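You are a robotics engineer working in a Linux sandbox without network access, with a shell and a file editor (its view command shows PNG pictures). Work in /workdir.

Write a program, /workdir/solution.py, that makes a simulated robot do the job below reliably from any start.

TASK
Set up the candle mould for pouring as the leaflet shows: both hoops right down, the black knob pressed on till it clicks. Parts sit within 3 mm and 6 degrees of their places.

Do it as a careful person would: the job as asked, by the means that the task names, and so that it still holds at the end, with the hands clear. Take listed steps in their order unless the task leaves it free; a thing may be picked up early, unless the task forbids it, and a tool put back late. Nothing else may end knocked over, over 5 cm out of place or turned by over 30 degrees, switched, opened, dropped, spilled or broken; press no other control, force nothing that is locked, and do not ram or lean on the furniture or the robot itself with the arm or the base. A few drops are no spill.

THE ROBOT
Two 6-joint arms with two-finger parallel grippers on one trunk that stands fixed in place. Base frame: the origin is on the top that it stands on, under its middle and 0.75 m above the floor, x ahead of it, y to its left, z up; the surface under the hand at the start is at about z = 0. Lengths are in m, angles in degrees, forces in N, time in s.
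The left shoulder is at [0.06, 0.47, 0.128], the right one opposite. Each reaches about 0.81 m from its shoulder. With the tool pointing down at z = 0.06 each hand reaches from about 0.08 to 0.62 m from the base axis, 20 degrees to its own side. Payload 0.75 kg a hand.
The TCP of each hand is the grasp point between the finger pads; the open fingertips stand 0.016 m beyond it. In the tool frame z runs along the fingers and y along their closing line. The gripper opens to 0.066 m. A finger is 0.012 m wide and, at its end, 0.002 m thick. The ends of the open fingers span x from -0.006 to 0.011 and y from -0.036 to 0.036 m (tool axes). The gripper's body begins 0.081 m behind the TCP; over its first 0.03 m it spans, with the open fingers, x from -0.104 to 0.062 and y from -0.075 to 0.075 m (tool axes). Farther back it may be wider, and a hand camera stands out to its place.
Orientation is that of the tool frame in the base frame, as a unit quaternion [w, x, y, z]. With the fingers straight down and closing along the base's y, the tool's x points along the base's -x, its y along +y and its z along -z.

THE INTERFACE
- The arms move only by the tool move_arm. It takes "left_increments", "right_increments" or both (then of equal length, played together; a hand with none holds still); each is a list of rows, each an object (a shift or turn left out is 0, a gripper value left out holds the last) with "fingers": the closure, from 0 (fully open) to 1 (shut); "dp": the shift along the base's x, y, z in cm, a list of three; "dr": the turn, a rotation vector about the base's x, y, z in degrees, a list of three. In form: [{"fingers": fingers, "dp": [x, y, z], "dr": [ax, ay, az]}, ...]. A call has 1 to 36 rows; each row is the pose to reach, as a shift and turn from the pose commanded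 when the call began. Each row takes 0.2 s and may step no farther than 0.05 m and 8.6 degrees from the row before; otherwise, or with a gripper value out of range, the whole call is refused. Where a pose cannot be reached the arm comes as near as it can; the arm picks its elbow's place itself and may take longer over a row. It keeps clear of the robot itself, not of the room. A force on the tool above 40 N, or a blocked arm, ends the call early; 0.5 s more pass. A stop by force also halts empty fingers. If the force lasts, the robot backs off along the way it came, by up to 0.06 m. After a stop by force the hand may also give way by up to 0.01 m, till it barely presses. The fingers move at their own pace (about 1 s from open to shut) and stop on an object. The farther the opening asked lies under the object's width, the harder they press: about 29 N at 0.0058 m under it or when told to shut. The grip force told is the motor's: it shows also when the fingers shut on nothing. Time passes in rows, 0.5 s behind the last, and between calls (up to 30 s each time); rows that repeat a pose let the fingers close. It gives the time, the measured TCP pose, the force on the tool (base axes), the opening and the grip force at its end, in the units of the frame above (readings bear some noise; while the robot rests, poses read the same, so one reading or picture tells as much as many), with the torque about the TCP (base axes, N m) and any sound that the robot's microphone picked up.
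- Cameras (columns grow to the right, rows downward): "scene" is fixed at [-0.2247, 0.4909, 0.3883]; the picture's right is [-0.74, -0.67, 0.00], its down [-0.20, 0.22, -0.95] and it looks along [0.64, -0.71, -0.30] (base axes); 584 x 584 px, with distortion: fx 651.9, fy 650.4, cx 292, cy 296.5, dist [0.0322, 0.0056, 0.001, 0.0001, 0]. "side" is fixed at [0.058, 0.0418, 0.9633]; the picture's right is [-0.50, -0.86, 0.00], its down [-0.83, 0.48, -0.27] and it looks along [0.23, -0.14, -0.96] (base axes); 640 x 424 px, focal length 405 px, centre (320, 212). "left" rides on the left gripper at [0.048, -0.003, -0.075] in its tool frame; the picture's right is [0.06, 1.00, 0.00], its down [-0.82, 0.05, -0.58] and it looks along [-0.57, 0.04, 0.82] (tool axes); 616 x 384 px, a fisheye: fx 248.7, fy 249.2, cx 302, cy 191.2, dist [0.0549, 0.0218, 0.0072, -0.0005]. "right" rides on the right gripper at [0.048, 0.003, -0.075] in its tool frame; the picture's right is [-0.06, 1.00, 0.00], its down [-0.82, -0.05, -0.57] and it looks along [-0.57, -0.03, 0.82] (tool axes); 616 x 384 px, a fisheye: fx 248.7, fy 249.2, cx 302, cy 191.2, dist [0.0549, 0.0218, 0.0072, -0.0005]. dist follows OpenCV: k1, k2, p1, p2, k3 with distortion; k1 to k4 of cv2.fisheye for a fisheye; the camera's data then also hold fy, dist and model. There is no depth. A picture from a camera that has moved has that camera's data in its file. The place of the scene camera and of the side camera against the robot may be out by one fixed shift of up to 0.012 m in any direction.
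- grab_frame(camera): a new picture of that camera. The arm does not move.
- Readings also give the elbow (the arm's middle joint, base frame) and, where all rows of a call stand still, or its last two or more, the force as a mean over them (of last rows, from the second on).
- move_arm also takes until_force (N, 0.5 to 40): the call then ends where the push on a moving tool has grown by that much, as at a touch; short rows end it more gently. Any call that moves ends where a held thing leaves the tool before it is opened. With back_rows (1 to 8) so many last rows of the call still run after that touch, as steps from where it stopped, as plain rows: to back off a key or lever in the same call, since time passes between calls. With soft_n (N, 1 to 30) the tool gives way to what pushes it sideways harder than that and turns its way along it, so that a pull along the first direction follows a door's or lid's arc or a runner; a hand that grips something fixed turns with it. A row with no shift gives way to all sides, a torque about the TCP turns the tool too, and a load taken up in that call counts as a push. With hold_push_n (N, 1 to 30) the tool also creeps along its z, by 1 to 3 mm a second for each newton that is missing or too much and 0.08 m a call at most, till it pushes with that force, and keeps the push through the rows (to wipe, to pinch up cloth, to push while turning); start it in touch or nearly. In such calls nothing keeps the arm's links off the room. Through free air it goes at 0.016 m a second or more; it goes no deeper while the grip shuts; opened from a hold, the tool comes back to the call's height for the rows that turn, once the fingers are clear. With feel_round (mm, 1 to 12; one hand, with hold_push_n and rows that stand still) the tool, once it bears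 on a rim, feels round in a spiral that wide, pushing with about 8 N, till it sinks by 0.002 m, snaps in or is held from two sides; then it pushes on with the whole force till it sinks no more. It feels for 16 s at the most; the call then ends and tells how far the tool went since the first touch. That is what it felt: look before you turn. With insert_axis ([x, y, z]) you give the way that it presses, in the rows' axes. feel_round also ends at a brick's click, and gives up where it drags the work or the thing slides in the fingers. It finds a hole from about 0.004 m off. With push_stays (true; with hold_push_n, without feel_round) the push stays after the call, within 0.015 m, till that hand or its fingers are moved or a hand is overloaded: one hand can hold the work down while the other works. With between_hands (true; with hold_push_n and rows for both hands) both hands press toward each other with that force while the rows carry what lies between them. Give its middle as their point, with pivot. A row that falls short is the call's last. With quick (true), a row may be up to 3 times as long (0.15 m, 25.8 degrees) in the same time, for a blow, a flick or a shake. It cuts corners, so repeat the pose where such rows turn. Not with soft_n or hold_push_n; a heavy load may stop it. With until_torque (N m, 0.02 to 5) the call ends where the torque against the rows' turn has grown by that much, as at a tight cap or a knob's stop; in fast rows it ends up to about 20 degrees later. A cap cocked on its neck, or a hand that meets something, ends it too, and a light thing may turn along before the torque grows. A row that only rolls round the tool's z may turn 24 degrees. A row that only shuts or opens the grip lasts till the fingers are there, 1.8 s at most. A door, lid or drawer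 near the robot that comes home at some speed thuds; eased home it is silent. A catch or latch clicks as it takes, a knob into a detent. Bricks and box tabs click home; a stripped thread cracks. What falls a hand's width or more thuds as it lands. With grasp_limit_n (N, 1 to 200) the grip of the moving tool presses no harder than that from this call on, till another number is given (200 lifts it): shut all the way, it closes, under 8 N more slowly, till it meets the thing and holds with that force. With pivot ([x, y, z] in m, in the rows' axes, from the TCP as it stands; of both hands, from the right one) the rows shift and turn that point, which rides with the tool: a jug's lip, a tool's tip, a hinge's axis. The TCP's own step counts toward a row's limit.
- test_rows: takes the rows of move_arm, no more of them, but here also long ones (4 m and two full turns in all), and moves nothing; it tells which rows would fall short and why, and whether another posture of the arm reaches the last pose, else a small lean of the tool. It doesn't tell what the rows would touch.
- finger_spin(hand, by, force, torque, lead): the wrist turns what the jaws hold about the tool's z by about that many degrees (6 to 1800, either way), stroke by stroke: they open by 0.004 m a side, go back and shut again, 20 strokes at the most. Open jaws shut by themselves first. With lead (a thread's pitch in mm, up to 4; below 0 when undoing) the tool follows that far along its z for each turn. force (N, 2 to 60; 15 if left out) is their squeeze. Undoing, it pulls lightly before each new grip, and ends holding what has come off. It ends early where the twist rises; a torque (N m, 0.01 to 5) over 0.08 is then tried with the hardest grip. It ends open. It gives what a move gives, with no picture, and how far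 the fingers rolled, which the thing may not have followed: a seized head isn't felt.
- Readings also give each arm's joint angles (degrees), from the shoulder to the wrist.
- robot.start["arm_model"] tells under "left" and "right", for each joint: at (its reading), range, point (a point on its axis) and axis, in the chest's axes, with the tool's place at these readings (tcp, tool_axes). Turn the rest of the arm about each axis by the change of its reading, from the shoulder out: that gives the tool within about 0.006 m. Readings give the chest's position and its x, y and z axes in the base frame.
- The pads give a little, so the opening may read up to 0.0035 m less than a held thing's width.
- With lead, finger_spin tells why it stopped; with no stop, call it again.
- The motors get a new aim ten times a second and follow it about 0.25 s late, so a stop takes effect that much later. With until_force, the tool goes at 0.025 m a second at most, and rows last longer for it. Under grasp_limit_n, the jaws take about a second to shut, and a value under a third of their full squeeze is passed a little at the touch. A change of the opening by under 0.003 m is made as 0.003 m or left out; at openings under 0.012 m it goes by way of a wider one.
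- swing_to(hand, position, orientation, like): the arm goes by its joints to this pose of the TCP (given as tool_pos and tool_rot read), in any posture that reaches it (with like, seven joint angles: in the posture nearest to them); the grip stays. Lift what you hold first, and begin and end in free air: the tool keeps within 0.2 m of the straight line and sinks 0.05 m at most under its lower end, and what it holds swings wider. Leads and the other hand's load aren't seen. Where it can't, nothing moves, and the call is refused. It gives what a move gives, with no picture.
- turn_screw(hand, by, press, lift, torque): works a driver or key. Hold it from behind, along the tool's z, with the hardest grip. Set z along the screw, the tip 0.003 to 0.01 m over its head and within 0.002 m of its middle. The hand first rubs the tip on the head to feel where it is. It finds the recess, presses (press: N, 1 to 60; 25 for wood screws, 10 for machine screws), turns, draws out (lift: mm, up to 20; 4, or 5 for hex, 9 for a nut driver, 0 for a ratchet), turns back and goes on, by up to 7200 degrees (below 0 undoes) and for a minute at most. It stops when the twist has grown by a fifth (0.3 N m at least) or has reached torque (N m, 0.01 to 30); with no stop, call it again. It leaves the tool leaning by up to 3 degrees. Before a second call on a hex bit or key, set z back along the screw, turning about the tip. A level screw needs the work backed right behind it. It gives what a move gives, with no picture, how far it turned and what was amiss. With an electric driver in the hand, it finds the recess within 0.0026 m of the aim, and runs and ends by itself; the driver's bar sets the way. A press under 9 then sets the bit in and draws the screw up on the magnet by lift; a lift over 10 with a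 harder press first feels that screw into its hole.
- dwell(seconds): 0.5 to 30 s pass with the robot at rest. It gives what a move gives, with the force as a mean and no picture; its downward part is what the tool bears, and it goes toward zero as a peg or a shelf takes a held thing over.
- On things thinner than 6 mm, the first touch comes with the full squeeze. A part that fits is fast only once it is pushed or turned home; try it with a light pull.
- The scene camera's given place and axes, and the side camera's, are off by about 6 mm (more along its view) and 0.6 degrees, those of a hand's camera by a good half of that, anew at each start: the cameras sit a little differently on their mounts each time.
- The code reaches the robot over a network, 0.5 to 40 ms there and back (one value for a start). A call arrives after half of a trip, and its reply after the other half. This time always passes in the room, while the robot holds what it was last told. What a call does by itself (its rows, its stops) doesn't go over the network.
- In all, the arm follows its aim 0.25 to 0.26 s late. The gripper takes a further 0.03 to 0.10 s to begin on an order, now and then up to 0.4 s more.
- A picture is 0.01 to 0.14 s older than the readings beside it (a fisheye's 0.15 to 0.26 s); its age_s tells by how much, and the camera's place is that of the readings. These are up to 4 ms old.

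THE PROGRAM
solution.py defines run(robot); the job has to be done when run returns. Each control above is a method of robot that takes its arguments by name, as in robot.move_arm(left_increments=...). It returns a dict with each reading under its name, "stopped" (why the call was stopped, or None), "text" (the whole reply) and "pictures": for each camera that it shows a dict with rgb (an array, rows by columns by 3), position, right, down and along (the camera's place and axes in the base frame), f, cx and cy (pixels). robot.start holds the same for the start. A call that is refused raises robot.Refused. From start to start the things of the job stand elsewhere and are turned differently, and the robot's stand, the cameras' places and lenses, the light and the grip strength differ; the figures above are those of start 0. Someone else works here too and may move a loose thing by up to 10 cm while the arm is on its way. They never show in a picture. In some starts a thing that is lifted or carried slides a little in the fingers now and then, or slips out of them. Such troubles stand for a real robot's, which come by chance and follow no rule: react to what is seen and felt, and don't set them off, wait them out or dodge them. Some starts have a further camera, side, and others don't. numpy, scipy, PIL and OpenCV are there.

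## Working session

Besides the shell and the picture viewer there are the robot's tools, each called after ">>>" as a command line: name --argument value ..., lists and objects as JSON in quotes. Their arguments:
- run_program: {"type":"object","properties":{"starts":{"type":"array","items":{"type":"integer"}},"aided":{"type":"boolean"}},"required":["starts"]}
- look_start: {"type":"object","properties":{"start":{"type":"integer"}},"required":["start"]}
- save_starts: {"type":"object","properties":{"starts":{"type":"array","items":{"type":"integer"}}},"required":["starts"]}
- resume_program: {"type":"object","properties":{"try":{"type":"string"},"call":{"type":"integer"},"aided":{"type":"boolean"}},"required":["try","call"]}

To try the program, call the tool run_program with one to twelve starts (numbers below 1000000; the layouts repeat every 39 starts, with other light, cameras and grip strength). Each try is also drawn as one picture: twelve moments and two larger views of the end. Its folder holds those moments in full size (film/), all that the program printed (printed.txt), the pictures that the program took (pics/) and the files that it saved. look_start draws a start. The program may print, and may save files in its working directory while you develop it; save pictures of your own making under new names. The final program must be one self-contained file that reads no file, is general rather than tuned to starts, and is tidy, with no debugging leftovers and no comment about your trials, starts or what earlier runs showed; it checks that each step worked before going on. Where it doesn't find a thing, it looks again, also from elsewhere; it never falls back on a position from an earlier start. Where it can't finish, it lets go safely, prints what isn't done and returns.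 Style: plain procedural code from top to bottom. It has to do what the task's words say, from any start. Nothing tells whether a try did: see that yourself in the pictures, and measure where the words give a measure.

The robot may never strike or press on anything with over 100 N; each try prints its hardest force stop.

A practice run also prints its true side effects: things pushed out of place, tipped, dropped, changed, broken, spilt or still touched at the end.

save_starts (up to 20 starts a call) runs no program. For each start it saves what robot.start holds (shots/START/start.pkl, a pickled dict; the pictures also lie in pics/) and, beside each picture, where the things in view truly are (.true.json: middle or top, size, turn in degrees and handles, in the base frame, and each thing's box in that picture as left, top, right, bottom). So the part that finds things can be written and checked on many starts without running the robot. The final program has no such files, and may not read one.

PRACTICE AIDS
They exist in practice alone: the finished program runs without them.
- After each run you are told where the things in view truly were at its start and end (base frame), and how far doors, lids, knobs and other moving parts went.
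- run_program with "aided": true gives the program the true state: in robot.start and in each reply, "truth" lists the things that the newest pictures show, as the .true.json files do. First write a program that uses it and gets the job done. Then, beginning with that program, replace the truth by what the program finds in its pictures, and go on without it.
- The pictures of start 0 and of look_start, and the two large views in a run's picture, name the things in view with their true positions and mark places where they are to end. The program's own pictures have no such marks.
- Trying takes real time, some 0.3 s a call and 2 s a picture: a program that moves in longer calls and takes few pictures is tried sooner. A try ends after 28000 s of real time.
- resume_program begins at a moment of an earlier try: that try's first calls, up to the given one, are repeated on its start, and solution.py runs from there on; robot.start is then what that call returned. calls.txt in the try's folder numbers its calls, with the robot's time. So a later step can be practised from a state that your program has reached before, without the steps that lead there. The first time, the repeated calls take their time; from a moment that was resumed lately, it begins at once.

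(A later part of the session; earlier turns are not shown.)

```bash
cd /workdir; cat src/a_shapes.py src/b_vision.py
```

```text
"""Assemble the candle mould: pin, two halves, both hoops, collar, bar and knob.

All places are in the board's frame: the origin is on the table under the middle of the
mould base, x points away from the robot, y to its left and z up.  Shapes are given in mm,
everything else in metres and radians.
"""
import cv2
import numpy as np
from scipy.linalg import block_diag
from scipy.spatial import ConvexHull, cKDTree
from scipy.spatial.transform import Rotation

MM = 0.001
DEG = np.pi / 180
UP = np.array([0.0, 0.0, 1.0])


# ---------------------------------------------------------------- geometry

def rx(a):
    return np.array([[1, 0, 0], [0, np.cos(a), -np.sin(a)], [0, np.sin(a), np.cos(a)]])


def ry(a):
    return np.array([[np.cos(a), 0, np.sin(a)], [0, 1, 0], [-np.sin(a), 0, np.cos(a)]])


def rz(a):
    return np.array([[np.cos(a), -np.sin(a), 0], [np.sin(a), np.cos(a), 0], [0, 0, 1]])


def turn(vector):
    return Rotation.from_rotvec(vector).as_matrix()


def rotvec(R):
    return Rotation.from_matrix(R).as_rotvec()


def norm(v):
    return np.linalg.norm(v, axis=-1)


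def wrap(angle):
    return (angle + np.pi) % (2 * np.pi) - np.pi


def hull(points, tone, lines=()):
    """A convex solid; lines are those of its edges that show in a picture."""
    points = np.array(points, float) * MM
    mid = points.mean(0)
    return dict(planes=np.unique(ConvexHull(points).equations.round(9), axis=0), tone=tone,
                lines=list(np.array(lines, float) * MM), mid=mid, size=norm(points - mid).max())


def box(x0, x1, y0, y1, z0, z1, tone, lines=None):
    corners = [(x, y, z) for x in (x0, x1) for y in (y0, y1) for z in (z0, z1)]
    if lines is None:
        lines = [(corners[i], corners[i | b]) for i in range(8) for b in (1, 2, 4) if not i & b]
    return hull(corners, tone, lines)


def lathe(profile, tone, at=(0, 0), half=False):
    """A solid of revolution from (radius, height) pairs; a half one lies on the side of +x."""
    P = np.array(profile, float) * MM
    low, high = P[:, 1].min(), P[:, 1].max()
    at = np.r_[at, 0] * MM
    lines = [np.array([(0, s * a[0], a[1]), (0, s * b[0], b[1])])
             for s in (-1, 1) for a, b in zip(P, np.roll(P, -1, 0)) if half]
    return dict(profile=P, lines=lines, tone=tone, at=at, half=half,
                mid=at + UP * (low + high) / 2, size=np.hypot(P[:, 0].max(), (high - low) / 2))


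def body(solids, p=(0, 0, 0), R=np.eye(3)):
    return dict(solids=solids, p=np.array(p, float), R=np.array(R, float))


def world(b, X):
    return np.asarray(X) @ b["R"].T + b["p"]


def local(b, X):
    return (np.asarray(X) - b["p"]) @ b["R"]


def carried(frame, b):
    """The body b, given in the frame's axes, in the board's."""
    return dict(b, p=world(frame, b["p"]), R=frame["R"] @ b["R"])


def relative(frame, b):
    """The body b, given in the board's axes, in the frame's."""
    return dict(b, p=local(frame, b["p"]), R=frame["R"].T @ b["R"])


def turned(b, R, pivot, shift=0):
    return dict(b, R=R @ b["R"], p=pivot + R @ (b["p"] - pivot) + shift)


def lathe_hits(s, o, d):
    o = o - s["at"]
    P, Q = s["profile"], np.roll(s["profile"], -1, 0)
    dx, dy, dz = d[:, 0:1], d[:, 1:2], d[:, 2:3] + 1e-12
    flat = P[:, 1] == Q[:, 1]
    t = (P[flat, 1] - o[2]) / dz
    r = np.hypot(o[0] + t * dx, o[1] + t * dy)
    hits = [np.where((r - P[flat, 0]) * (r - Q[flat, 0]) <= 0, t, np.inf)]
    walls = ~flat & (P[:, 0] + Q[:, 0] > 0)
    A, B = P[walls], Q[walls]
    slope = (B[:, 0] - A[:, 0]) / (B[:, 1] - A[:, 1])
    r0 = A[:, 0] + slope * (o[2] - A[:, 1])
    a = dx * dx + dy * dy - (slope * dz) ** 2 + 1e-15
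    b = o[0] * dx + o[1] * dy - r0 * slope * dz
    disc = b * b - a * (o[0] ** 2 + o[1] ** 2 - r0 * r0)
    for sign in (-1, 1):
        t = (-b + sign * np.sqrt(np.maximum(disc, 0))) / a
        z = o[2] + t * dz
        hits.append(np.where((disc >= 0) & ((z - A[:, 1]) * (z - B[:, 1]) <= 0), t, np.inf))
    t = np.hstack(hits)
    t[t <= 0] = np.inf
    if s["half"]:
        t[o[0] + np.minimum(t, 9) * dx < 0] = np.inf
        cut = -o[0] / (dx + 1e-12)
        r, z = np.abs(o[1] + cut * dy), o[2] + cut * dz
        crossed = ((A[:, 1] > z) != (B[:, 1] > z)) & (r < A[:, 0] + slope * (z - A[:, 1]))
        inside = crossed.sum(1, keepdims=True) % 2 == 1
        t = np.hstack([t, np.where(inside & (cut > 0), cut, np.inf)])
    return t.min(1)


def hull_hits(s, o, d):
    n, c = s["planes"][:, :3], s["planes"][:, 3]
    facing = d @ n.T
    t = -(n @ o + c) / np.where(facing == 0, 1e-12, facing)
    enter = np.where(facing < 0, t, 0).max(1)
    leave = np.where(facing >= 0, t, np.inf).min(1)
    return np.where(enter <= leave, enter, np.inf)


def cast(bodies, eye, rays):
    """How far each ray from the eye goes, and the tone of what it meets."""
    depth = np.full(len(rays), np.inf)
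    tone = np.full(len(rays), "", dtype="U8")
    for b in bodies:
        o, d = local(b, eye), rays @ b["R"]
        for s in b["solids"]:
            v = s["mid"] - o
            along = d @ v
            near = np.flatnonzero((v @ v - along ** 2 <= (1.01 * s["size"]) ** 2) & (along > -s["size"]))
            if len(near):
                t = (hull_hits if "planes" in s else lathe_hits)(s, o, d[near])
                first = t < depth[near]
                depth[near[first]], tone[near[first]] = t[first], s["tone"]
    return depth, tone


def outline(b, eye, step):
    """Points and tangents along a body's edges and silhouettes, a viewing angle of step apart."""
    o = local(b, eye)
    points, tangents = [], []
    for s in b["solids"]:
        lines = list(s["lines"])
        gap = step * max(norm(s["mid"] - o), 0.05)
        if "profile" in s:
            e = o - s["at"]
            for (r, z), (r1, z1) in zip(s["profile"], np.roll(s["profile"], -1, 0)):
                if r > 0:
                    n = max(8, int(2 * np.pi * r / gap))
                    a = (np.arange(n) + 0.5) * 2 * np.pi / n
                    a = a[np.cos(a) > 0] if s["half"] else a
                    points.append(np.c_[r * np.cos(a), r * np.sin(a), 0 * a + z] + s["at"])
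                    tangents.append(np.c_[-np.sin(a), np.cos(a), 0 * a])
                if z1 > z and r + r1 > 0:
                    c = (r + (r1 - r) / (z1 - z) * (e[2] - z)) / (norm(e[:2]) + 1e-9)
                    for side in (-1, 1) if abs(c) < 1 else ():
                        a = np.arctan2(e[1], e[0]) + side * np.arccos(c)
                        u = np.array([np.cos(a), np.sin(a)])
                        if u[0] > 0 or not s["half"]:
                            lines.append(np.array([np.r_[r * u, z], np.r_[r1 * u, z1]]) + s["at"])
        for A, B in lines:
            length = norm(B - A)
            n = int(length / gap + 0.5)
            if n:
                points.append(A + np.outer((np.arange(n) + 0.5) / n, B - A))
                tangents.append(np.tile((B - A) / length, (n, 1)))
    return np.vstack(points), np.vstack(tangents)


def surface_points(b):
    """Points over a body's outside, some millimetres apart."""
    points = []
    for s in b["solids"]:
        if "profile" in s:
            for A, B in zip(s["profile"], np.roll(s["profile"], -1, 0)):
                for r, z in np.linspace(A, B, int(norm(B - A) / (7 * MM)) + 1, endpoint=False):
                    a = np.linspace(-1, 1, int(r / (1.2 * MM)) + 3) * (np.pi / 2 if s["half"] else np.pi)
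                    points.append(np.c_[r * np.cos(a), r * np.sin(a), 0 * a + z] + s["at"])
        elif s["tone"] != "green":
            points += [np.linspace(A, B, int(norm(B - A) / (7 * MM)) + 2) for A, B in s["lines"]]
    return world(b, np.vstack(points))


# ---------------------------------------------------------------- the kit's shapes

MAT = 9 * MM
MAT_X, MAT_Y = (-148.5, 189), (-379, 379)
STANDS = [(70, 130, 24, 24, 21), (50, -225, 9, 12, 16)]
PEGS = [(-40, 138, 8.8, 18.8), (-40, 223, 8.8, 18.8), (70, 230, 2.3, 15), (50, -225, 2.8, 22)]


def loop(corners, z):
    return [((*a, z), (*b, z)) for a, b in zip(corners, corners[1:] + corners[:1])]


def board_solids():
    rim = [(MAT_X[i], MAT_Y[j]) for i, j in ((0, 0), (1, 0), (1, 1), (0, 1))]
    solids = [box(*MAT_X, *MAT_Y, 8.5, 8.8, "green", loop(rim, 9.4))]
    for sx, sy in ((1, 1), (1, -1), (-1, 1), (-1, -1)):
        bracket = [(sx * x, sy * y) for x, y in ((61, 61), (33, 61), (33, 53), (53, 53), (53, 33), (61, 33))]
        lines = loop(bracket, 9.4) + loop(bracket, 15) + [((*c, 9.4), (*c, 15)) for c in bracket]
        solids.append(box(sx * 33, sx * 61, sy * 53, sy * 61, 9.4, 15, "wood", lines))
        solids.append(box(sx * 53, sx * 61, sy * 33, sy * 61, 9.4, 15, "wood", []))
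    solids += [box(x - w, x + w, y - d, y + d, 9.4, top, "wood") for x, y, w, d, top in STANDS]
    solids += [lathe([(0, 9.4), (r, 9.4), (r, top), (0, top)], "wood", (x, y)) for x, y, r, top in PEGS]
    return solids


BOARD = board_solids()
BASE = [box(-52, 52, -52, 52, 9.4, 25, "black"),
        lathe([(23.8, 25), (31, 25), (31, 35), (25, 35), (23.8, 33)], "black"),
        lathe([(0, 25), (4.1, 25), (0, 25.01)], "hole")]
SHAPES = {
    "pin": [lathe([(0, 0), (3.55, 0), (3.55, 10), (17.3, 10), (17.3, 14), (15.5, 16), (3, 16),
                   (3, 154.5), (1.5, 156), (0, 156)], "steel")],
    "half": [lathe([(18, 0), (23, 0), (23, 60), (21, 62), (21, 100), (18, 100)], "steel", half=True)],
    "red": [lathe([(24.8, 0), (28.4, 0), (28.4, 16), (24.8, 16), (23.4, 14.2), (23.4, 1.8)], "red")],
    "blue": [lathe([(22.9, 0), (26.5, 0), (26.5, 16), (22.9, 16), (21.5, 14.2), (21.5, 1.8)], "blue")],
    "collar": [lathe([(23, 0), (26, 0), (26, 12), (29, 28), (25.3, 28), (18, 12.5), (18, 12),
                      (21.5, 12), (21.5, 1.5)], "white")],
    "bar": [lathe([(4.5, 0), (8, 0), (8, 14), (4.5, 14), (3.4, 12.5), (3.4, 1.5)], "brass"),
            box(7.4, 33, -6, 6, 0, 6, "brass"), box(-33, -7.4, -6, 6, 0, 6, "brass")],
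    "knob": [lathe([(0, 0), (9.9, 0), (9.9, 18), (7, 21), (0, 21)], "black")],
}

# One finger in the tool's axes, with y counted outward from its tip.
FINGER_EDGES = np.array([[(11.0, -0.2, 15.15), (-0.9, -0.2, 15.4)], [(-0.9, -0.2, 15.4), (-26.9, 7.0, -56.9)],
                         [(20.45, 26.7, -42.4), (10.0, 2.8, 11.05)], [(23.25, 8.65, -42.2), (24.5, 17.5, -42.9)],
                         [(13.55, 6.7, -46.8), (18.7, 7.35, -52.3)], [(14.6, 7.7, -55.9), (-2.4, 7.2, -56.1)],
                         [(1.1, 2.2, -5.8), (-18.3, 7.5, -59.4)]])
FINGER_HULLS = [np.array([(11.3, -0.4, 15.6), (-1, -0.4, 15.6), (11.3, 2, 15.6), (-1, 2, 15.6), (20, 4.5, -42),
                          (21, 27, -42.4), (-27.2, 6.7, -57), (-27.2, 27, -57)]),
                np.array([(x, y, z) for x, z in ((20, -38), (25.5, -43), (27.5, -52), (22, -66), (22, -90),
                                                 (-27, -90), (-27, -58), (0, -40)) for y in (6, 30)])]
FINGERS = {side: [hull(points * [1, side, 1], "finger") for points in FINGER_HULLS] for side in (-1, 1)}


def finger_bodies(tool, opening):
    return [body(FINGERS[side], world(tool, [0, side * opening / 2, 0]), tool["R"]) for side in (-1, 1)]


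# ---------------------------------------------------------------- pictures

def project(cam, X):
    Y = local(cam, X)
    r = np.hypot(Y[..., 0], Y[..., 1]) + 1e-12
    t = np.arctan2(r, Y[..., 2])
    t2, k = np.minimum(t, 1.5) ** 2, cam["dist"]
    scale = t * (1 + t2 * (k[0] + t2 * (k[1] + t2 * (k[2] + t2 * k[3])))) / r
    return Y[..., :2] * scale[..., None] * cam["focal"] + cam["centre"]


def rays_of(cam, uv):
    xy = (uv - cam["centre"]) / cam["focal"]
    d, k = norm(xy) + 1e-12, cam["dist"]
    t = d
    for _ in range(12):
        t2 = t * t
        t = 0.5 * t + 0.5 * d / (1 + t2 * (k[0] + t2 * (k[1] + t2 * (k[2] + t2 * k[3]))))
    return np.concatenate([xy * (np.sin(t) / d)[..., None], np.cos(t)[..., None]], -1) @ cam["R"].T


def in_view(cam, uv):
    return ((uv > 4) & (uv < cam["size"] - 5)).all(-1) & (norm(uv - cam["centre"]) < 295)


def sample(image, uv):
    flat = uv.reshape(-1, 2).astype(np.float32)
    grid = np.vstack([flat, np.zeros((1024 - len(flat) % 1024, 2), np.float32)]).reshape(-1, 1024, 2)
    out = cv2.remap(image, grid, None, cv2.INTER_LINEAR, borderMode=cv2.BORDER_REPLICATE)
    return out.reshape((-1,) + image.shape[2:])[:len(flat)].reshape(uv.shape[:-1] + image.shape[2:])


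def blur(image, sigma):
    return cv2.GaussianBlur(image.astype(np.float32), (0, 0), sigma)


def greenness(img):
    """1 on the mat and 0 elsewhere."""
    r, g, b = img.transpose(2, 0, 1)
    excess = np.minimum(g - r, 1.5 * (g - b)) / (g + 15)
    usual = np.median(excess[excess > 0.1]) if (excess > 0.1).sum() > 500 else 0.2
    return np.clip((excess / usual - 0.2) / 0.6, 0, 1).astype(np.float32)


def own_fingers(cam):
    return [carried(cam, finger) for finger in cam["fingers"]]


def select(edges, keep):
    return {key: value[keep] for key, value in edges.items()}


def seen_edges(cam, b, others, spacing=3.0):
    """The points of a body's edges that this camera sees, with the tones expected on both sides."""
    X, T = outline(b, cam["p"], spacing / cam["focal"][0])
    scene = [b] + others + own_fingers(cam)
    sight = world(b, X) - cam["p"]
    keep = np.flatnonzero(in_view(cam, project(cam, world(b, X))))
    distance = norm(sight[keep])
    keep = keep[cast(scene, cam["p"], sight[keep] / distance[:, None])[0] > distance - 0.3 * MM]
    X, T = X[keep], T[keep]
    uv = project(cam, world(b, X))
    along = project(cam, world(b, X + 1e-5 * T)) - uv
    across = along[:, ::-1] * [-1, 1] / (norm(along)[:, None] + 1e-12)
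    tone = cast(scene, cam["p"], rays_of(cam, np.vstack([uv - across, uv + across])))[1].reshape(2, -1).T
    to_green = (tone[:, 1] == "green").astype(float) - (tone[:, 0] == "green")
    return select(dict(X=X, uv=uv, across=across, tone=tone, to_green=to_green), (tone != "finger").all(1))


def colour_steps(cam, edges, reach):
    """The three strongest colour steps across each edge point: their offsets (px) and strengths."""
    s = np.arange(-reach - 1, reach + 1.01, 0.5)
    n = edges["across"]
    line = edges["uv"][:, None] + s[None, :, None] * n[:, None]
    profile = np.mean([sample(cam["img"], line + k * n[:, None, ::-1] * [1, -1]) for k in (-1, 0, 1)], 0)
    step = norm(profile[:, 2:] - profile[:, :-2])
    a, b, c = step[:, :-2], step[:, 1:-1], step[:, 2:]
    peak = np.where((b >= a) & (b > c), b, 0)
    i, k = np.arange(len(n))[:, None], np.argsort(-peak, axis=1)[:, :3]
    offset = s[2:-2][k] + 0.25 * (a - c)[i, k] / np.minimum((a - 2 * b + c)[i, k], -1e-6)
    return np.where(peak[i, k] > 0, offset, 99), peak[i, k] / (3 + 0.04 * profile.mean((1, 2))[:, None])


def green_steps(cam, edges, reach):
    """As colour_steps, but only steps onto the mat count, and only the expected way round."""
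    s = np.arange(-reach - 2, reach + 2.01)
    profile = sample(cam["green"], edges["uv"][:, None] + s[None, :, None] * edges["across"][:, None])
    step = (profile[:, 2:] - profile[:, :-2]) * edges["to_green"][:, None]
    a, b, c = step[:, :-2], step[:, 1:-1], step[:, 2:]
    peak = np.where((b >= a) & (b > c) & (b > 0.2), b, 0)
    k = np.argsort(-peak, axis=1)[:, :3]
    strength = np.take_along_axis(peak, k, 1)
    return np.where(strength > 0, s[2:-2][k], 99), 4 * strength


def match(moved, offset, strength, scale):
    """Pair each edge point with its likeliest step: the distance left and a weight."""
    left = moved[:, None] - offset
    weight = np.minimum(strength / 2, 1) ** 2 / (1 + (left / scale) ** 2) ** 2
    i, k = np.arange(len(left)), weight.argmax(1)
    return left[i, k], weight[i, k]


WIDE = [(green_steps, 40, 16)] * 2
COARSE = [(green_steps, 20, 8), (green_steps, 12, 4), (green_steps, 6, 2)]
NEAR = [(colour_steps, 8, 3)]
FINE = [(colour_steps, 4, 1.5), (colour_steps, 3, 0.8), (colour_steps, 2, 0.8)]


def spread(turns, shifts, turn_axes=np.eye(3), shift_axes=np.eye(3)):
    """A pose's covariance from its spread about (degrees) and along (mm) three axes."""
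    axes = block_diag(turn_axes, shift_axes)
    return axes @ np.diag(np.r_[np.ones(3) * turns * DEG, np.ones(3) * shifts * MM] ** 2) @ axes.T


def refine(cams, b, others, cov, stages, pivot=np.zeros(3), prior=None):
    """Fit a body's pose to the edges in the pictures; cov is the prior's, about the body's point pivot."""
    b, prior, info = dict(b), prior or b, np.linalg.inv(cov)
    for finder, reach, scale in stages:
        found = []
        for cam in cams:
            edges = seen_edges(cam, b, others)
            if finder is green_steps:
                edges = select(edges, edges["to_green"] != 0)
            if len(edges["uv"]):
                found.append((cam, edges, *finder(cam, edges, reach)))
        for _ in range(4):
            centre = world(b, pivot)
            H, weights = info.copy(), np.zeros(0)
            g = info @ np.r_[rotvec(b["R"] @ prior["R"].T), centre - world(prior, pivot)]
            for cam, edges, offset, strength in found:
                W = world(b, edges["X"])
                uv = project(cam, W)
                D = np.stack([((project(cam, W + 1e-5 * a) - uv) * edges["across"]).sum(1) for a in np.eye(3)], 1)
                J = 1e5 * np.c_[np.cross(W - centre, D), D] / max(scale, 1)
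                left, weight = match(((uv - edges["uv"]) * edges["across"]).sum(1), offset, strength, scale)
                H += J.T @ (J * weight[:, None])
                g += J.T @ (weight * left) / max(scale, 1)
                weights = np.r_[weights, weight]
            step = -np.linalg.solve(H, g)
            b["R"] = turn(step[:3]) @ b["R"]
            b["p"] = centre + step[3:] - b["R"] @ pivot
    return dict(b, cov=np.linalg.inv(H), support=weights.sum(), fit=weights.sum() / (len(weights) + 5))


def grain(cam):
    """At each pixel, the direction of the colour step (as a doubled angle), of length 1 where it is clear."""
    if "grain" not in cam:
        img = blur(cam["img"], 0.7)
        gy, gx = np.gradient(img, axis=(0, 1))
        field = np.dstack([(gx * gx - gy * gy).sum(2), 2 * (gx * gy).sum(2)])
        field /= (norm(field) + (2 + 0.02 * img.mean(2)) ** 2)[..., None]
        cam["grain"] = blur(field, 0.6)
    return cam["grain"]


def lattice(*axes):
    return np.stack(np.meshgrid(*axes, indexing="ij"), -1).reshape(-1, len(axes))


def span(reach, step):
    return np.arange(-int(reach / step), int(reach / step) + 1) * step


def best_shift(cams, b, others, pivot, turns, shifts):
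    """The body, turned about a point and shifted in that one of these ways which lays it best on the edges."""
    score = np.zeros((len(turns), len(shifts)))
    for cam in cams:
        edges = seen_edges(cam, b, others, 5.0)
        nx, ny = edges["across"].T
        for i, R in enumerate(turn(turns)):
            uv = project(cam, (world(b, edges["X"]) - pivot) @ R.T + pivot + shifts[:, None])
            score[i] += (sample(grain(cam), uv) * np.c_[nx * nx - ny * ny, 2 * nx * ny]).sum((1, 2))
    i, k = np.unravel_index(score.argmax(), score.shape)
    return turned(b, turn(turns[i]), pivot, shifts[k])


def finger_points(opening, count):
    """Points on both fingers' edges, and the edges' directions; the far ones show only when well open."""
    edges = FINGER_EDGES[:count] * MM
    X = np.vstack([A + np.outer(np.linspace(0.08, 0.92, int(norm(B - A) / (1.2 * MM))), B - A) for A, B in edges])
    T = np.vstack([np.tile(B - A, (int(norm(B - A) / (1.2 * MM)), 1)) for A, B in edges])
    X = X + [0, opening / 2, 0]
    return np.vstack([X, X * [1, -1, 1]]), np.vstack([T, T * [1, -1, 1]])


def fit_mount(cams, mount):
    """Where the camera truly sits on its hand, from the open fingers' edges: its offset and covariance."""
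    def pixels(X, x):
        return project(dict(cams[0], R=turn(x[:3]) @ mount["R"], p=mount["p"] + x[3:]), X)

    def edges_at(count, x):
        X, T = finger_points(np.mean([cam["opening"] for cam in cams]), count)
        along = pixels(X + 1e-4 * T, x) - pixels(X, x)
        return dict(X=X, uv=pixels(X, x), across=along[:, ::-1] * [-1, 1] / norm(along)[:, None])

    dark = blur(np.mean([np.log(cam["img"].max(2) + 10) for cam in cams], 0), 2.0)
    edges = edges_at(3, np.zeros(6))
    outward = edges["across"] * np.repeat([3, -3], len(edges["X"]) // 2)[:, None]
    steps = np.arange(-10, 10.1, 1.25) * MM
    shifts = np.stack(np.meshgrid(steps, steps, steps), -1).reshape(-1, 1, 3)
    uv = pixels(edges["X"] - shifts, np.zeros(6))
    contrast = np.clip(sample(dark, uv + outward) - sample(dark, uv - outward), -0.6, 0.6)
    x = np.r_[0, 0, 0, shifts[(contrast * in_view(cams[0], uv)).sum(1).argmax(), 0]]
    info = np.linalg.inv(spread(0.3, 4))
    for reach, scale in [(6, 2.5)] * 3 + [(4, 1.3)] * 3 + [(3, 0.8)] * 3:
        edges = edges_at(len(FINGER_EDGES), x)
        J = 1e6 * np.array([((pixels(edges["X"], x + 1e-6 * a) - edges["uv"]) * edges["across"]).sum(1)
                            for a in np.eye(6)]).T
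        H, g = info.copy(), info @ x
        for cam in cams:
            left, weight = match(np.zeros(len(J)), *colour_steps(cam, edges, reach), scale)
            weight = weight * in_view(cam, edges["uv"]) / len(cams)
            H += J.T @ (J * weight[:, None])
            g += J.T @ (weight * left)
        x = x - np.linalg.solve(H, g)
    return x, np.linalg.inv(H)


def best_turn(cam, b, pivot):
    """The body, turned about a point by up to 8 degrees so that its outline best matches the mat's."""
    edges = seen_edges(cam, b, [], 5.0)
    edges = select(edges, edges["to_green"] != 0)
    W = world(b, edges["X"])
    moves = np.stack([1e4 * (project(cam, W + 1e-4 * np.cross(a, W - pivot)) - edges["uv"]) for a in np.eye(3)])
    angles = np.arange(-8, 8.1, 0.8) * DEG
    turns = np.stack(np.meshgrid(angles, angles, angles), -1).reshape(-1, 3)
    uv = edges["uv"] + np.tensordot(turns, moves, 1)
    green, side = blur(cam["green"], 2.0), 3 * edges["across"] * edges["to_green"][:, None]
    return turned(b, turn(turns[(sample(green, uv + side) - sample(green, uv - side)).sum(1).argmax()]), pivot)


def plan_view(cam, image, grid, z):
    """The image as it falls on a level plane, and where that plane is in sight."""
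    uv = project(cam, np.dstack([grid, np.full(grid.shape[:2], z)]))
    return sample(image, uv), in_view(cam, uv) & (sample(free_of_fingers(cam), uv) > 0.99)


def free_of_fingers(cam):
    if "free" not in cam:
        height, width = cam["green"].shape
        uv = np.stack(np.meshgrid(np.arange(0.0, width, 4), np.arange(0.0, height, 4)), -1) + 1.5
        free = np.isinf(cast(own_fingers(cam), cam["p"], rays_of(cam, uv).reshape(-1, 3))[0])
        free = cv2.erode(free.reshape(uv.shape[:2]).astype(np.float32), np.ones((3, 3)))
        cam["free"] = cv2.resize(free, (width, height))
    return cam["free"]


def ground_grid(centre, half_x, half_y, step):
    xs, ys = np.arange(-half_x, half_x, step), np.arange(-half_y, half_y, step)
    return np.stack(np.meshgrid(centre[0] + xs, centre[1] + ys, indexing="ij"), -1)


def spot_base(cam):
    """The likeliest place of the base, a square that is not green with mat all round it, and its score."""
    grid = ground_grid(cam["p"], 0.35, 0.4, 4 * MM)
    green, seen = plan_view(cam, cam["green"], grid, 18 * MM)
    value = ((2 * green - 1) * seen).astype(np.float32)
    inner, gap, outer = (cv2.boxFilter(value, -1, (n, n), normalize=False) for n in (25, 31, 41))
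    score = (outer - gap) / (41 ** 2 - 31 ** 2) - inner / 25 ** 2
    best = np.unravel_index(score.argmax(), score.shape)
    return grid[best], score[best]
```

```bash
cd /workdir; cat src/c_arms.py src/d_find.py
```

```text
# ---------------------------------------------------------------- the arms

HANDS = ("left", "right")
SHOULDER = {"left": np.array([0.06, 0.47, 0.128]), "right": np.array([0.06, -0.47, 0.128])}
JOINT_SIGN = {"left": np.array([-1, 1, 1, -1, 1, -1]), "right": np.ones(6)}
UPPER_ARM, FOREARM, WRIST_TO_TCP = np.array([0.05955, 0, 0.3]), 0.3, 0.1997
WRIST_TO_TOOL = np.array([[0, 0, 1.0], [0, 1, 0], [-1, 0, 0]])
LOWEST, HIGHEST = np.array([-120, -95, 10, -165, 8, -168]) * DEG, np.array([120, 66, 172, 165, 122, 168]) * DEG
FULL_OPENING = 0.066

ARM = {hand: {} for hand in HANDS}
SCENE = {}
PARTS = {}
LAST_SEEN = {}


def chain(q):
    """The tool's pose seen from the shoulder, with each joint's axis and a point on it."""
    waist = rz(q[0])
    upper = waist @ ry(q[1])
    fore = upper @ ry(q[2] - np.pi / 2)
    rolled = fore @ rx(q[3])
    hand = rolled @ ry(q[4]) @ rx(q[5])
    elbow = upper @ UPPER_ARM
    wrist = elbow + FOREARM * fore[:, 0]
    return dict(p=wrist + WRIST_TO_TCP * hand[:, 0], R=hand @ WRIST_TO_TOOL,
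                axes=np.array([UP, waist[:, 1], waist[:, 1], fore[:, 0], rolled[:, 1], hand[:, 0]]),
                points=np.array([0 * UP, 0 * UP, elbow, wrist, wrist, wrist]))


def jacobian(links, point):
    """How the joints turn (first three rows) and shift a point that rides with the tool."""
    return np.c_[links["axes"], np.cross(links["axes"], point - links["points"])].T


def joints_for(p, R):
    """The joint angles for a tool pose seen from the shoulder; None where it is out of reach."""
    wrist = p - WRIST_TO_TCP * R[:, 2]
    d, upper = norm(wrist), norm(UPPER_ARM)
    if not 0.05 < d < upper + FOREARM:
        return None
    rise = np.arctan2(wrist[2], norm(wrist[:2])) + np.arccos((upper ** 2 + d * d - FOREARM ** 2) / (2 * upper * d))
    bend = np.arccos((upper ** 2 + FOREARM ** 2 - d * d) / (2 * upper * FOREARM))
    waist = np.arctan2(wrist[1], wrist[0])
    shoulder = np.pi / 2 - rise - np.arctan2(UPPER_ARM[0], UPPER_ARM[2])
    elbow = 1.5 * np.pi - shoulder - rise - bend
    M = (rz(waist) @ ry(shoulder + elbow - np.pi / 2)).T @ R @ WRIST_TO_TOOL.T
    return np.array([waist, shoulder, elbow, np.arctan2(M[1, 0], -M[2, 0]),
                     np.arccos(np.clip(M[0, 0], -1, 1)), np.arctan2(M[0, 1], M[0, 2])])


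def upright(yaw, tilt=0.0):
    """Fingers down and the camera looking along yaw; tilt swings the fingers that way too."""
    return rz(yaw) @ ry(-tilt) @ np.diag([-1.0, 1.0, -1.0])


def sag(q):
    """How far gravity draws each joint from its aim."""
    links = chain(q)
    elbow, wrist = links["points"][2:4]
    masses = [(elbow / 2, 0.8, 2), ((elbow + wrist) / 2, 0.75, 3), (wrist + 0.09 * links["R"][:, 2], 0.9, 6)]
    torque = sum(-9.81 * mass * jacobian(links, centre)[5] * (np.arange(6) < n) for centre, mass, n in masses)
    return 0.153 * DEG * torque


def heed(reply):
    """Take up a reply's readings; the joint angles are sharpened with the tool's pose."""
    for hand in HANDS:
        w, x, y, z = reply[hand + "_tool_rot"]
        p, R = reply[hand + "_tool_pos"] - SHOULDER[hand], Rotation.from_quat([x, y, z, w]).as_matrix()
        q = np.delete(reply[hand + "_joint angles"], 2) * DEG * JOINT_SIGN[hand]
        links = chain(q)
        weight = 1 / np.repeat([6e-4, 5e-5, 8e-4], [3, 3, 6])
        A = np.vstack([jacobian(links, links["p"]), np.eye(6)]) * weight[:, None]
        b = np.r_[rotvec(R @ links["R"].T), p - links["p"], np.zeros(6)] * weight
        ARM[hand].update(q=q + np.linalg.lstsq(A, b, rcond=None)[0], opening=reply[hand + "_opening"])
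    SCENE["heard"] += reply["text"].partition("heard:")[2].split("\n")[0]
    return reply


def wake(robot):
    """Set up each arm as the readings have it, before anything is known of the board."""
    PARTS.clear()
    LAST_SEEN.clear()
    SCENE.update(board=body(BOARD), base=body(BASE), heard="")
    heed(robot.start)
    for hand in HANDS:
        arm, picture, model = ARM[hand], robot.start["pictures"][hand], robot.start["arm_model"][hand]
        tool = dict(p=np.array(robot.start[hand + "_tool_pos"]), R=np.array(model["tool_axes"]).T)
        mount = relative(tool, dict(p=picture["position"], R=picture_axes(picture)))
        arm.update(mount=dict(p=mount["p"], R=turn(rotvec(mount["R"]))), holds=None, shots=[], lens=lens_of(picture),
                   errors=np.r_[np.zeros(6), SHOULDER[hand], np.zeros(6)],
                   aim=chain(arm["q"] - 0.8 * sag(arm["q"])), bias=np.zeros(6),
                   friction=np.array([0.27, 0.2, 0.25, 0.08, 0.1, 0.33]) * DEG)


def lens_of(picture):
    return dict(focal=np.array([picture["f"], picture["fy"]]), centre=np.array([picture["cx"], picture["cy"]]),
                dist=picture["dist"], size=np.array(picture["rgb"].shape[1::-1]))


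def picture_axes(picture):
    return np.array([picture["right"], picture["down"], picture["along"]], float).T


# An arm's errors are: six joint offsets, its shoulder's place, and its camera's turn and shift on the mount.

def tool_at(errors, q):
    links = chain(q + errors[:6])
    return dict(p=links["p"] + errors[6:9], R=links["R"])


def tool_of(hand):
    return tool_at(ARM[hand]["errors"], ARM[hand]["q"])


def camera_at(arm, errors, q):
    mount = dict(p=arm["mount"]["p"] + errors[12:], R=turn(errors[9:12]) @ arm["mount"]["R"])
    return carried(tool_at(errors, q), mount)


def camera_jacobian(arm, q):
    errors = arm["errors"]
    links, J = chain(q + errors[:6]), np.zeros((6, 15))
    J[:, :6] = jacobian(links, camera_at(arm, errors, q)["p"] - errors[6:9])
    J[3:, 6:9] = np.eye(3)
    J[:, 9:] = np.kron(np.eye(2), links["R"])
    return J


def pose_camera(cam, errors):
    """Set the picture's pose, and that of the fingers in it, by the arm's errors."""
    cam.update(camera_at(ARM[cam["hand"]], errors, cam["q"]))
    cam["tool"] = tool_at(errors, cam["q"])
    cam["fingers"] = [relative(cam, f) for f in finger_bodies(cam["tool"], cam["opening"])]
    return cam


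def photograph(robot, hand):
    arm, picture = ARM[hand], robot.grab_frame(camera=hand)["pictures"][hand]
    img = blur(picture["rgb"], 0.6)
    cam = dict(lens_of(picture), hand=hand, q=arm["q"], opening=arm["opening"], img=img, green=greenness(img))
    return pose_camera(cam, arm["errors"])


def calibrate(arm):
    """Fit the arm's errors to its pictures of the board; those taken near its present pose count most."""
    here = chain(arm["shots"][-1]["q"])
    for _ in range(3):
        H = arm["prior_info"].copy()
        g = H @ (arm["prior"] - arm["errors"])
        for shot in arm["shots"]:
            there, cam = chain(shot["q"]), camera_at(arm, arm["errors"], shot["q"])
            far = min(3, norm(there["p"] - here["p"]) / 0.05 + norm(rotvec(there["R"] @ here["R"].T)))
            info = np.linalg.inv(shot["cov"] + spread(0.04, 0.2) * (1 + far) ** 2)
            miss = np.r_[rotvec(shot["R"] @ cam["R"].T), shot["p"] - cam["p"]]
            if len(arm["shots"]) > 3 and shot is not arm["shots"][-1]:
                info /= 1 + miss @ info @ miss / 25
            J = camera_jacobian(arm, shot["q"])
            H += J.T @ info @ J
            g += J.T @ info @ miss
        arm["errors"] = arm["errors"] + np.linalg.solve(H, g)
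    arm["cov"] = np.linalg.inv(H)


def things(cam=None, without=None):
    """The loose parts as last seen; a held one rides with the tool of the picture, if it is that hand's."""
    out = [part for name, part in PARTS.items() if name != without]
    for hand, arm in ARM.items():
        if arm["holds"] and arm["holds"]["name"] != without:
            out.append(carried(cam["tool"] if cam and cam["hand"] == hand else tool_of(hand), arm["holds"]))
    return out


def register(cam, guess=None):
    """Match the board in a picture and learn the arm's errors from it.  True if it matched."""
    arm = ARM[cam["hand"]]
    pose_camera(cam, arm["errors"])
    J = camera_jacobian(arm, cam["q"])
    cov = 9 * J @ arm["cov"] @ J.T + spread(0.3, 1.5)
    doubt = np.sqrt(np.trace(cov[:3, :3])) / DEG
    board = start = body(BOARD + BASE)
    if doubt > 6:
        start = best_turn(cam, board, cam["p"]) if guess is None else best_turn(cam, body(BOARD + BASE, guess), guess)
    stages = (COARSE if doubt > 2 else NEAR if doubt > 1 else []) + FINE
    found = refine([cam], start, things(cam), cov, stages, local(start, cam["p"]), start)
    if found["fit"] < 0.45 and doubt <= 2:
        doubt = 3
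        found = refine([cam], board, things(cam), spread(doubt, 15), WIDE + COARSE + NEAR + FINE, cam["p"])
    trace("register", cam, found, doubt)
    if found["fit"] < 0.45 or found["support"] < (120 if doubt > 2 else 30):
        return False
    arm["shots"].append(dict(relative(found, dict(p=cam["p"], R=cam["R"])), q=cam["q"], cov=found["cov"]))
    calibrate(arm)
    pose_camera(cam, arm["errors"])
    return True


def look(robot, hand):
    cam = photograph(robot, hand)
    register(cam)
    return cam


# ---------------------------------------------------------------- moving

def joints_to(hand, pose):
    """The joint readings at which the tool truly has this pose; None where it can't."""
    errors = ARM[hand]["errors"]
    q = joints_for(pose["p"] - errors[6:9], pose["R"])
    if q is None or q[2] < LOWEST[2]:
        return None
    q = wrap(q - errors[:6])
    return q if (q >= LOWEST).all() and (q <= HIGHEST).all() else None


def joint_path(hand, q0, q1, step):
    """Rows from one posture to another, the TCP on a straight line, gentle at both ends."""
    errors = ARM[hand]["errors"][:6]
    a, b = chain(q0 + errors), chain(q1 + errors)
    swing = max(np.abs(q1 - q0).max(), norm(rotvec(b["R"] @ a["R"].T)))
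    n = int(np.ceil(1.3 * max(norm(b["p"] - a["p"]) / step, swing / (5 * DEG)) + 0.5))
    path = []
    for t in np.arange(1, n + 1) / n:
        t = 0.5 * t + 0.25 * (1 - np.cos(np.pi * t))
        between = q0 + t * (q1 - q0) + errors
        q = joints_for(a["p"] + t * (b["p"] - a["p"]), chain(between)["R"])
        path.append((between if q is None else between + wrap(q - between)) - errors)
    return path


def send(robot, hand, aims, fingers=None, **options):
    """Play joint aims as rows, with rows put in between where a step would be too long."""
    arm, poses = ARM[hand], []
    for q in aims:
        last, new = poses[-1] if poses else arm["aim"], chain(q)
        swing = rotvec(new["R"] @ last["R"].T)
        n = int(max(norm(new["p"] - last["p"]) / 0.048, norm(swing) / (8.3 * DEG))) + 1
        poses += [dict(p=last["p"] + t * (new["p"] - last["p"]), R=turn(t * swing) @ last["R"])
                  for t in np.arange(1, n + 1) / n]
    for i in range(0, len(poses), 36):
        rows = [dict(dp=(100 * (pose["p"] - arm["aim"]["p"])).tolist(),
                     dr=(rotvec(pose["R"] @ arm["aim"]["R"].T) / DEG).tolist()) for pose in poses[i:i + 36]]
        if fingers is not None:
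            rows = [dict(row, fingers=float(fingers)) for row in rows]
        reply = heed(robot.move_arm(**{hand + "_increments": rows}, **options))
        arm["aim"] = poses[i:i + 36][-1]
        if reply["stopped"]:
            arm["aim"] = chain(arm["q"] - sag(arm["q"]) + arm["bias"])
            break
    return reply


def drive(robot, hand, path, fingers=None, free=True, **options):
    """Follow joint postures, leading each joint by its sag and friction.  Free moves tune that lead."""
    arm = ARM[hand]
    postures, aims = [arm["q"]] + path, []
    for i, q in enumerate(path):
        way = np.clip((q - postures[max(0, i - 3)]) / (0.15 * DEG), -1, 1)
        droop = sag(q)
        neutral = q - droop + arm["bias"]
        aims.append(neutral + way * (arm["friction"] + 0.4 * np.abs(droop)))
    reply = send(robot, hand, aims + [aims[-1], aims[-1], neutral], fingers, **options)
    miss = path[-1] - arm["q"]
    if free and not reply["stopped"]:
        miss = np.clip(miss, -0.5 * DEG, 0.5 * DEG) * (np.abs(way) == 1)
        arm["bias"] += 0.12 * miss
        arm["friction"] = np.maximum(0, arm["friction"] + 0.08 * miss * way)
    trace("drive", hand, path[-1], arm["q"], way, reply)
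    if reply["stopped"]:
        raise RuntimeError(f"the {hand} arm was stopped: {reply['stopped']}")
    return reply


def go(robot, hand, poses, fingers=None, step=0.035, **options):
    """Take the tool through true poses on straight lines."""
    path = [ARM[hand]["q"]]
    for pose in poses:
        q = joints_to(hand, pose)
        if q is None:
            raise RuntimeError(f"the {hand} hand can't reach {pose['p'].round(3)}")
        path += joint_path(hand, path[-1], q, step)
    return drive(robot, hand, path[1:], fingers, **options)


def robot_pose(hand, x, y, z, yaw, tilt):
    """A tool pose given in the robot's own frame, with its angles in degrees."""
    return dict(p=np.array([x, y, z]) - SHOULDER[hand] + ARM[hand]["errors"][6:9], R=upright(yaw * DEG, tilt * DEG))


# ---------------------------------------------------------------- getting to know the board

SURVEY = {"right": [(0.30, -0.19, 0.26, 0, 0), (0.26, -0.13, 0.25, 15, -20), (0.38, -0.15, 0.27, -5, 14),
                    (0.38, -0.38, 0.25, 5, 14), (0.25, -0.33, 0.25, -10, -20), (0.33, -0.28, 0.25, 80, -10)],
          "left": [(0.31, 0.06, 0.25, -25, 0), (0.23, 0.04, 0.24, -10, -16), (0.25, 0.17, 0.24, 5, -20),
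                   (0.38, 0.12, 0.25, 10, 14), (0.33, 0.16, 0.24, -85, -5)]}
PARK = {"left": (0.30, 0.42, 0.25, -10, 0), "right": (0.30, -0.50, 0.25, 0, 0)}


def park(robot, hand):
    home = robot_pose(hand, *PARK[hand])
    if norm(tool_of(hand)["p"] - home["p"]) > 0.03:
        go(robot, hand, [home])


def survey(robot, hand):
    cams = []
    for pose in SURVEY[hand]:
        go(robot, hand, [robot_pose(hand, *pose)], fingers=0)
        cams.append(photograph(robot, hand))
    return cams


def learn_arm(hand, cams, base):
    """Calibrate an arm from its survey; base is the base's rough place in the robot's frame."""
    arm = ARM[hand]
    mount, mount_cov = fit_mount(cams, arm["mount"])
    cov = np.diag(np.r_[np.array([3, 1.5, 1.5, 3, 2, 3]) * DEG, 0.02, 0.02, 0.003, np.zeros(6)] ** 2)
    cov[9:, 9:] = mount_cov + spread(0.05, 0.1)
    prior = np.r_[np.zeros(6), SHOULDER[hand] - np.r_[base, 0], mount]
    arm.update(prior=prior, prior_info=np.linalg.inv(cov), errors=prior, cov=cov, shots=[])
    spots = [spot_base(pose_camera(cam, prior)) for cam in cams]
    waiting = sorted(range(len(cams)), key=lambda i: -spots[i][1])
    for _ in range(2):
        for i in list(waiting):
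            guess = np.r_[spots[i][0], 0] if not arm["shots"] and spots[i][1] > 1 else None
            if register(cams[i], guess):
                waiting.remove(i)
    if len(arm["shots"]) < 2:
        raise RuntimeError(f"the {hand} camera doesn't find the board")
    for cam in cams:
        pose_camera(cam, arm["errors"])


def get_bearings(robot):
    """Photograph the board with both hands and calibrate both arms on it."""
    park(robot, "left")
    cams = survey(robot, "right")
    park(robot, "right")
    left_cams = survey(robot, "left")
    park(robot, "left")
    learn_arm("right", cams, max((spot_base(cam) for cam in cams), key=lambda spot: spot[1])[0])
    learn_arm("left", left_cams, (SHOULDER["right"] - ARM["right"]["errors"][6:9])[:2])
    return cams + left_cams


# ---------------------------------------------------------------- finding the parts

KINDS = {"pin": "pin", "first half": "half", "second half": "half", "large hoop": "red", "small hoop": "blue",
         "collar": "collar", "bar": "bar", "knob": "knob"}
MAT_COLOUR = np.array([0.92, 1.12, 0.96])
CELL = 1.5 * MM

# Round parts seen from above: inner and outer radius and height (mm).  And the leans at which a fallen part may lie.
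RINGS = dict(red=(23, 29, 12), blue=(21, 27, 12), collar=(21, 29, 24), knob=(0, 9, 13), pin=(5, 15, 15))
LEANS = dict(pin=[96, 80, 64], half=[90, -90], red=[90], blue=[90], collar=[84], bar=[], knob=[90])


def ramp(value, low, high):
    return np.clip((value - low) / (high - low), 0, 1).astype(np.float32)


def likeness(cam, kind):
    """How much each pixel looks like a part of this kind, with the mat as the standard of colour."""
    if "looks" not in cam:
        mat = cam["img"][cam["green"] > 0.9]
        img = cam["img"] * MAT_COLOUR / (np.median(mat, axis=0) if len(mat) > 500 else 110 * MAT_COLOUR)
        r, g, b = img.transpose(2, 0, 1) + 0.02
        light, tint = img.mean(2).astype(np.float32), np.ptp(img, axis=2) / (img.max(2) + 0.05)
        grey = ramp(tint, 0.3, 0.15)
        ridge = cv2.morphologyEx(light, cv2.MORPH_TOPHAT, np.ones((13, 13))) / (light + 0.1)
        cam["looks"] = dict(red=ramp(1 - np.maximum(g, b) / r, 0.3, 0.45),
                            blue=ramp(np.minimum(1 - r / b, 2 * (1 - g / b)), 0.2, 0.4),
                            collar=grey * ramp(light, 0.9, 1.4),
                            bar=ramp(1 - b / g, 0.3, 0.5) * ramp(g / r, 0.55, 0.68) * ramp(g / r, 1.05, 0.95),
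                            knob=ramp(light, 0.85, 0.6) * (1 - cam["green"]),
                            half=grey * ramp(ridge, 0.08, 0.3),
                            pin=grey * (1 - cam["green"]) * ramp(light, 0.6, 0.9))
    return cam["looks"][kind]


def on_mat(spots, margin):
    low, high = np.array([MAT_X, MAT_Y]).T * MM
    return ((spots > low - margin) & (spots < high + margin)).all(-1)


def ground(spots):
    return MAT * on_mat(spots, 3 * MM)


def middle(part):
    return world(part, part["solids"][0]["mid"])


def stands(part):
    return part["R"][2, 2] > 0.9


def standing(kind, spot, yaw=0.0):
    return dict(body(SHAPES[kind], np.r_[spot, MAT], rz(yaw)), kind=kind)


def resting(kind, lean):
    """A part that rests at the origin, its axis leaning toward x by so many degrees."""
    part = dict(body(SHAPES[kind], R=ry(lean * DEG)), kind=kind)
    return dict(part, p=-np.r_[middle(part)[:2], surface_points(part)[:, 2].min()])


def stencil(part):
    """Weights for what a resting part covers from above, less a margin round it, and the height of that outline."""
    kind, reach = part["kind"], 43.5 * MM if stands(part) else 96 * MM
    x, y = np.meshgrid(span(reach, CELL) / MM, span(reach, CELL) / MM, indexing="ij")
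    r = np.hypot(x, y)
    if not stands(part):
        rays = np.dstack([x * MM, y * MM, -10 + 0 * x]).reshape(-1, 3)
        top = (10 - 10 * cast([part], 10 * UP, rays / norm(rays)[:, None])[0] / norm(rays)).reshape(x.shape) / MM
        inside = (top > 0) & ((top < 45) | (kind != "pin"))
        beside, off = (cv2.distanceTransform(np.uint8(~mask), cv2.DIST_L2, 3) * CELL / MM for mask in (inside, top > 0))
        edge = inside & (cv2.erode(np.uint8(inside), np.ones((3, 3))) == 0)
        around, z = (off > 4) & (beside < 11), top[edge].mean()
    elif kind == "bar":
        inside, around, z = (abs(x) < 32) & (abs(y) < 5), (abs(x) < 42) & (abs(y) > 11) & (abs(y) < 17), 8
    elif kind == "half":
        inside, z = (abs(r - 19.5) < 1.6) & (x > 0), 100
        around = ((abs(abs(r - 19.5) - 5.5) < 1.5) & (x > 0)) | ((abs(r - 19.5) < 1.6) & (x < -3))
    else:
        low, high, z = RINGS[kind]
        inside, around = (r >= low) & (r < high), ((r > high + 5) & (r < high + 11)) | (r < low - 10)
    return (inside / inside.sum() - around / around.sum()).astype(np.float32), z * MM


def candidates(cams, model, floor):
    """The places and yaws, on the mat or off it, where the pictures best agree with a resting part's stencil."""
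    kind, (weights, height) = model["kind"], stencil(model)
    grid = ground_grid((-0.03, 0), 0.32, 0.51, CELL)
    total, seen = 0, 0
    for cam in cams:
        looks = likeness(cam, "pin" if kind == "half" and not stands(model) else kind)
        view, sight = plan_view(cam, looks, grid, floor + height)
        weight = sight * ramp(norm(grid - cam["p"][:2]) / cam["p"][2], 1.5, 0.5)
        total, seen = total + view * weight, seen + weight
    merged = (total / (seen + 0.1)).astype(np.float32)
    best, yaws = np.full(merged.shape, -1.0), np.zeros(merged.shape)
    for yaw in [0] if kind in RINGS and stands(model) else range(0, 360, 12 if stands(model) else 6):
        spin = cv2.getRotationMatrix2D((len(weights) // 2,) * 2, yaw, 1)
        score = cv2.filter2D(merged, -1, cv2.warpAffine(weights, spin, weights.shape))
        best, yaws = np.maximum(best, score), np.where(score > best, yaw * DEG, yaws)
    if floor:
        best *= on_mat(grid, 0.01) & (np.abs(grid).max(2) > 0.058)
    else:
        best *= ~on_mat(grid, -0.01) & (grid[..., 0] < 0.22)
    found = []
    for _ in range(5 if stands(model) else 2):
        cell = np.unravel_index(best.argmax(), best.shape)
        for flip in [0] if stands(model) or kind == "pin" else [0, np.pi]:
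            found.append((best[cell], carried(dict(p=np.r_[grid[cell], floor], R=rz(yaws[cell] + flip)), model)))
        best[norm(grid - grid[cell]) < (0.025 if stands(model) else 0.05)] = -1
    return found


def surroundings(cam=None, without=None):
    return [SCENE["board"], SCENE["base"]] + things(cam, without)


def watching(cams, point, count=3):
    """The pictures that show a point best: near it, and clear of the fingers."""
    def merit(cam):
        uv = project(cam, point + 0.02 * np.array([(1, 0, 0), (-1, 0, 0), (0, 1, 0), (0, -1, 0), (0, 0, 0)]))
        return (in_view(cam, uv) * sample(free_of_fingers(cam), uv)).mean() / norm(point - cam["p"]) ** 2
    return [cam for cam in sorted(cams, key=merit, reverse=True)[:count] if merit(cam) > 0]


def clearly_better(part, other):
    return part["support"] > 1.12 * other["support"] and part["fit"] > 1.12 * other["fit"]


def support_of(part):
    """The point of a loose part whose height is surest, in its own axes."""
    return 13 * MM * UP if part["kind"] == "pin" else local(part, middle(part))


def fit_loose(cams, part, name=None):
    """Fit a loose part to the pictures.  It stays as it rests unless it clearly leans on something."""
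    cams, others = watching(cams, middle(part)), surroundings(None, name)
    spin = 10 if part["kind"] in ("half", "bar") else 0.01
    tilt, lift = (0.05, 0.2) if len(cams) > 1 else (0.3, 1.0)
    if part["kind"] == "bar":
        tilts, lift = [6, 6], 4
    else:
        tilts = [tilt, tilt] if part["R"][2, 2] > 0.999 else [3, 0.7]
    level, free = (refine(cams, part, others, spread([*tilts, spin], [3, 3, lift], part["R"]), NEAR + FINE, support_of(part))
                   for tilts, lift in ((tilts, lift), ([5, 5], 3)))
    return free if clearly_better(free, level) else level


def fit_fallen(cams, part):
    """Fit a lying part, which may be some way off its stencil; a pin may have its top propped up."""
    side, rise = part["R"][:, 1], np.arcsin(part["R"][2, 2]) / DEG
    dips = [dip for dip in span(9, 1.5) if rise - dip > -7] if part["kind"] == "pin" else [0]
    turns = lattice(span(6, 1.5), dips) * DEG @ [UP, side]
    shifts = lattice(span(6, 2), span(3, 1)) * MM @ [np.cross(side, UP), side]
    pivot = world(part, support_of(part))
    return fit_loose(cams, best_shift(watching(cams, middle(part)), part, surroundings(), pivot, turns, shifts))


def likelier(part, other):
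    """Of two readings of one thing the one with more edges matched is likelier; of two things, the closer match."""
    if norm(middle(part) - middle(other)) < 0.03:
        return part["support"] * part["fit"] > other["support"] * other["fit"]
    return part["score"] * part["fit"] ** 2 > other["score"] * other["fit"] ** 2


def find(cams, name):
    """Search the pictures for a part, standing or fallen, on the mat or beside it.  True if it was found."""
    PARTS.pop(name, None)
    kind, found = KINDS[name], None
    for floor, lean in lattice([MAT, 0], [0] + LEANS[kind]):
        if found and (floor == 0 or (stands(found) and found["fit"] > 0.5)):
            break
        for score, guess in candidates(cams, resting(kind, lean), floor):
            if score > 0.17 and all(norm((middle(guess) - middle(other))[:2]) > 0.02 for other in things()):
                part = dict(fit_fallen(cams, guess) if lean else fit_loose(cams, guess), name=name, score=score)
                trace("candidate", name, score, part, floor, lean)
                if part["fit"] > max(0.33, 0.17 / score) and (not found or likelier(part, found)):
                    found = part
    if found:
        PARTS[name] = found
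    return found is not None
```

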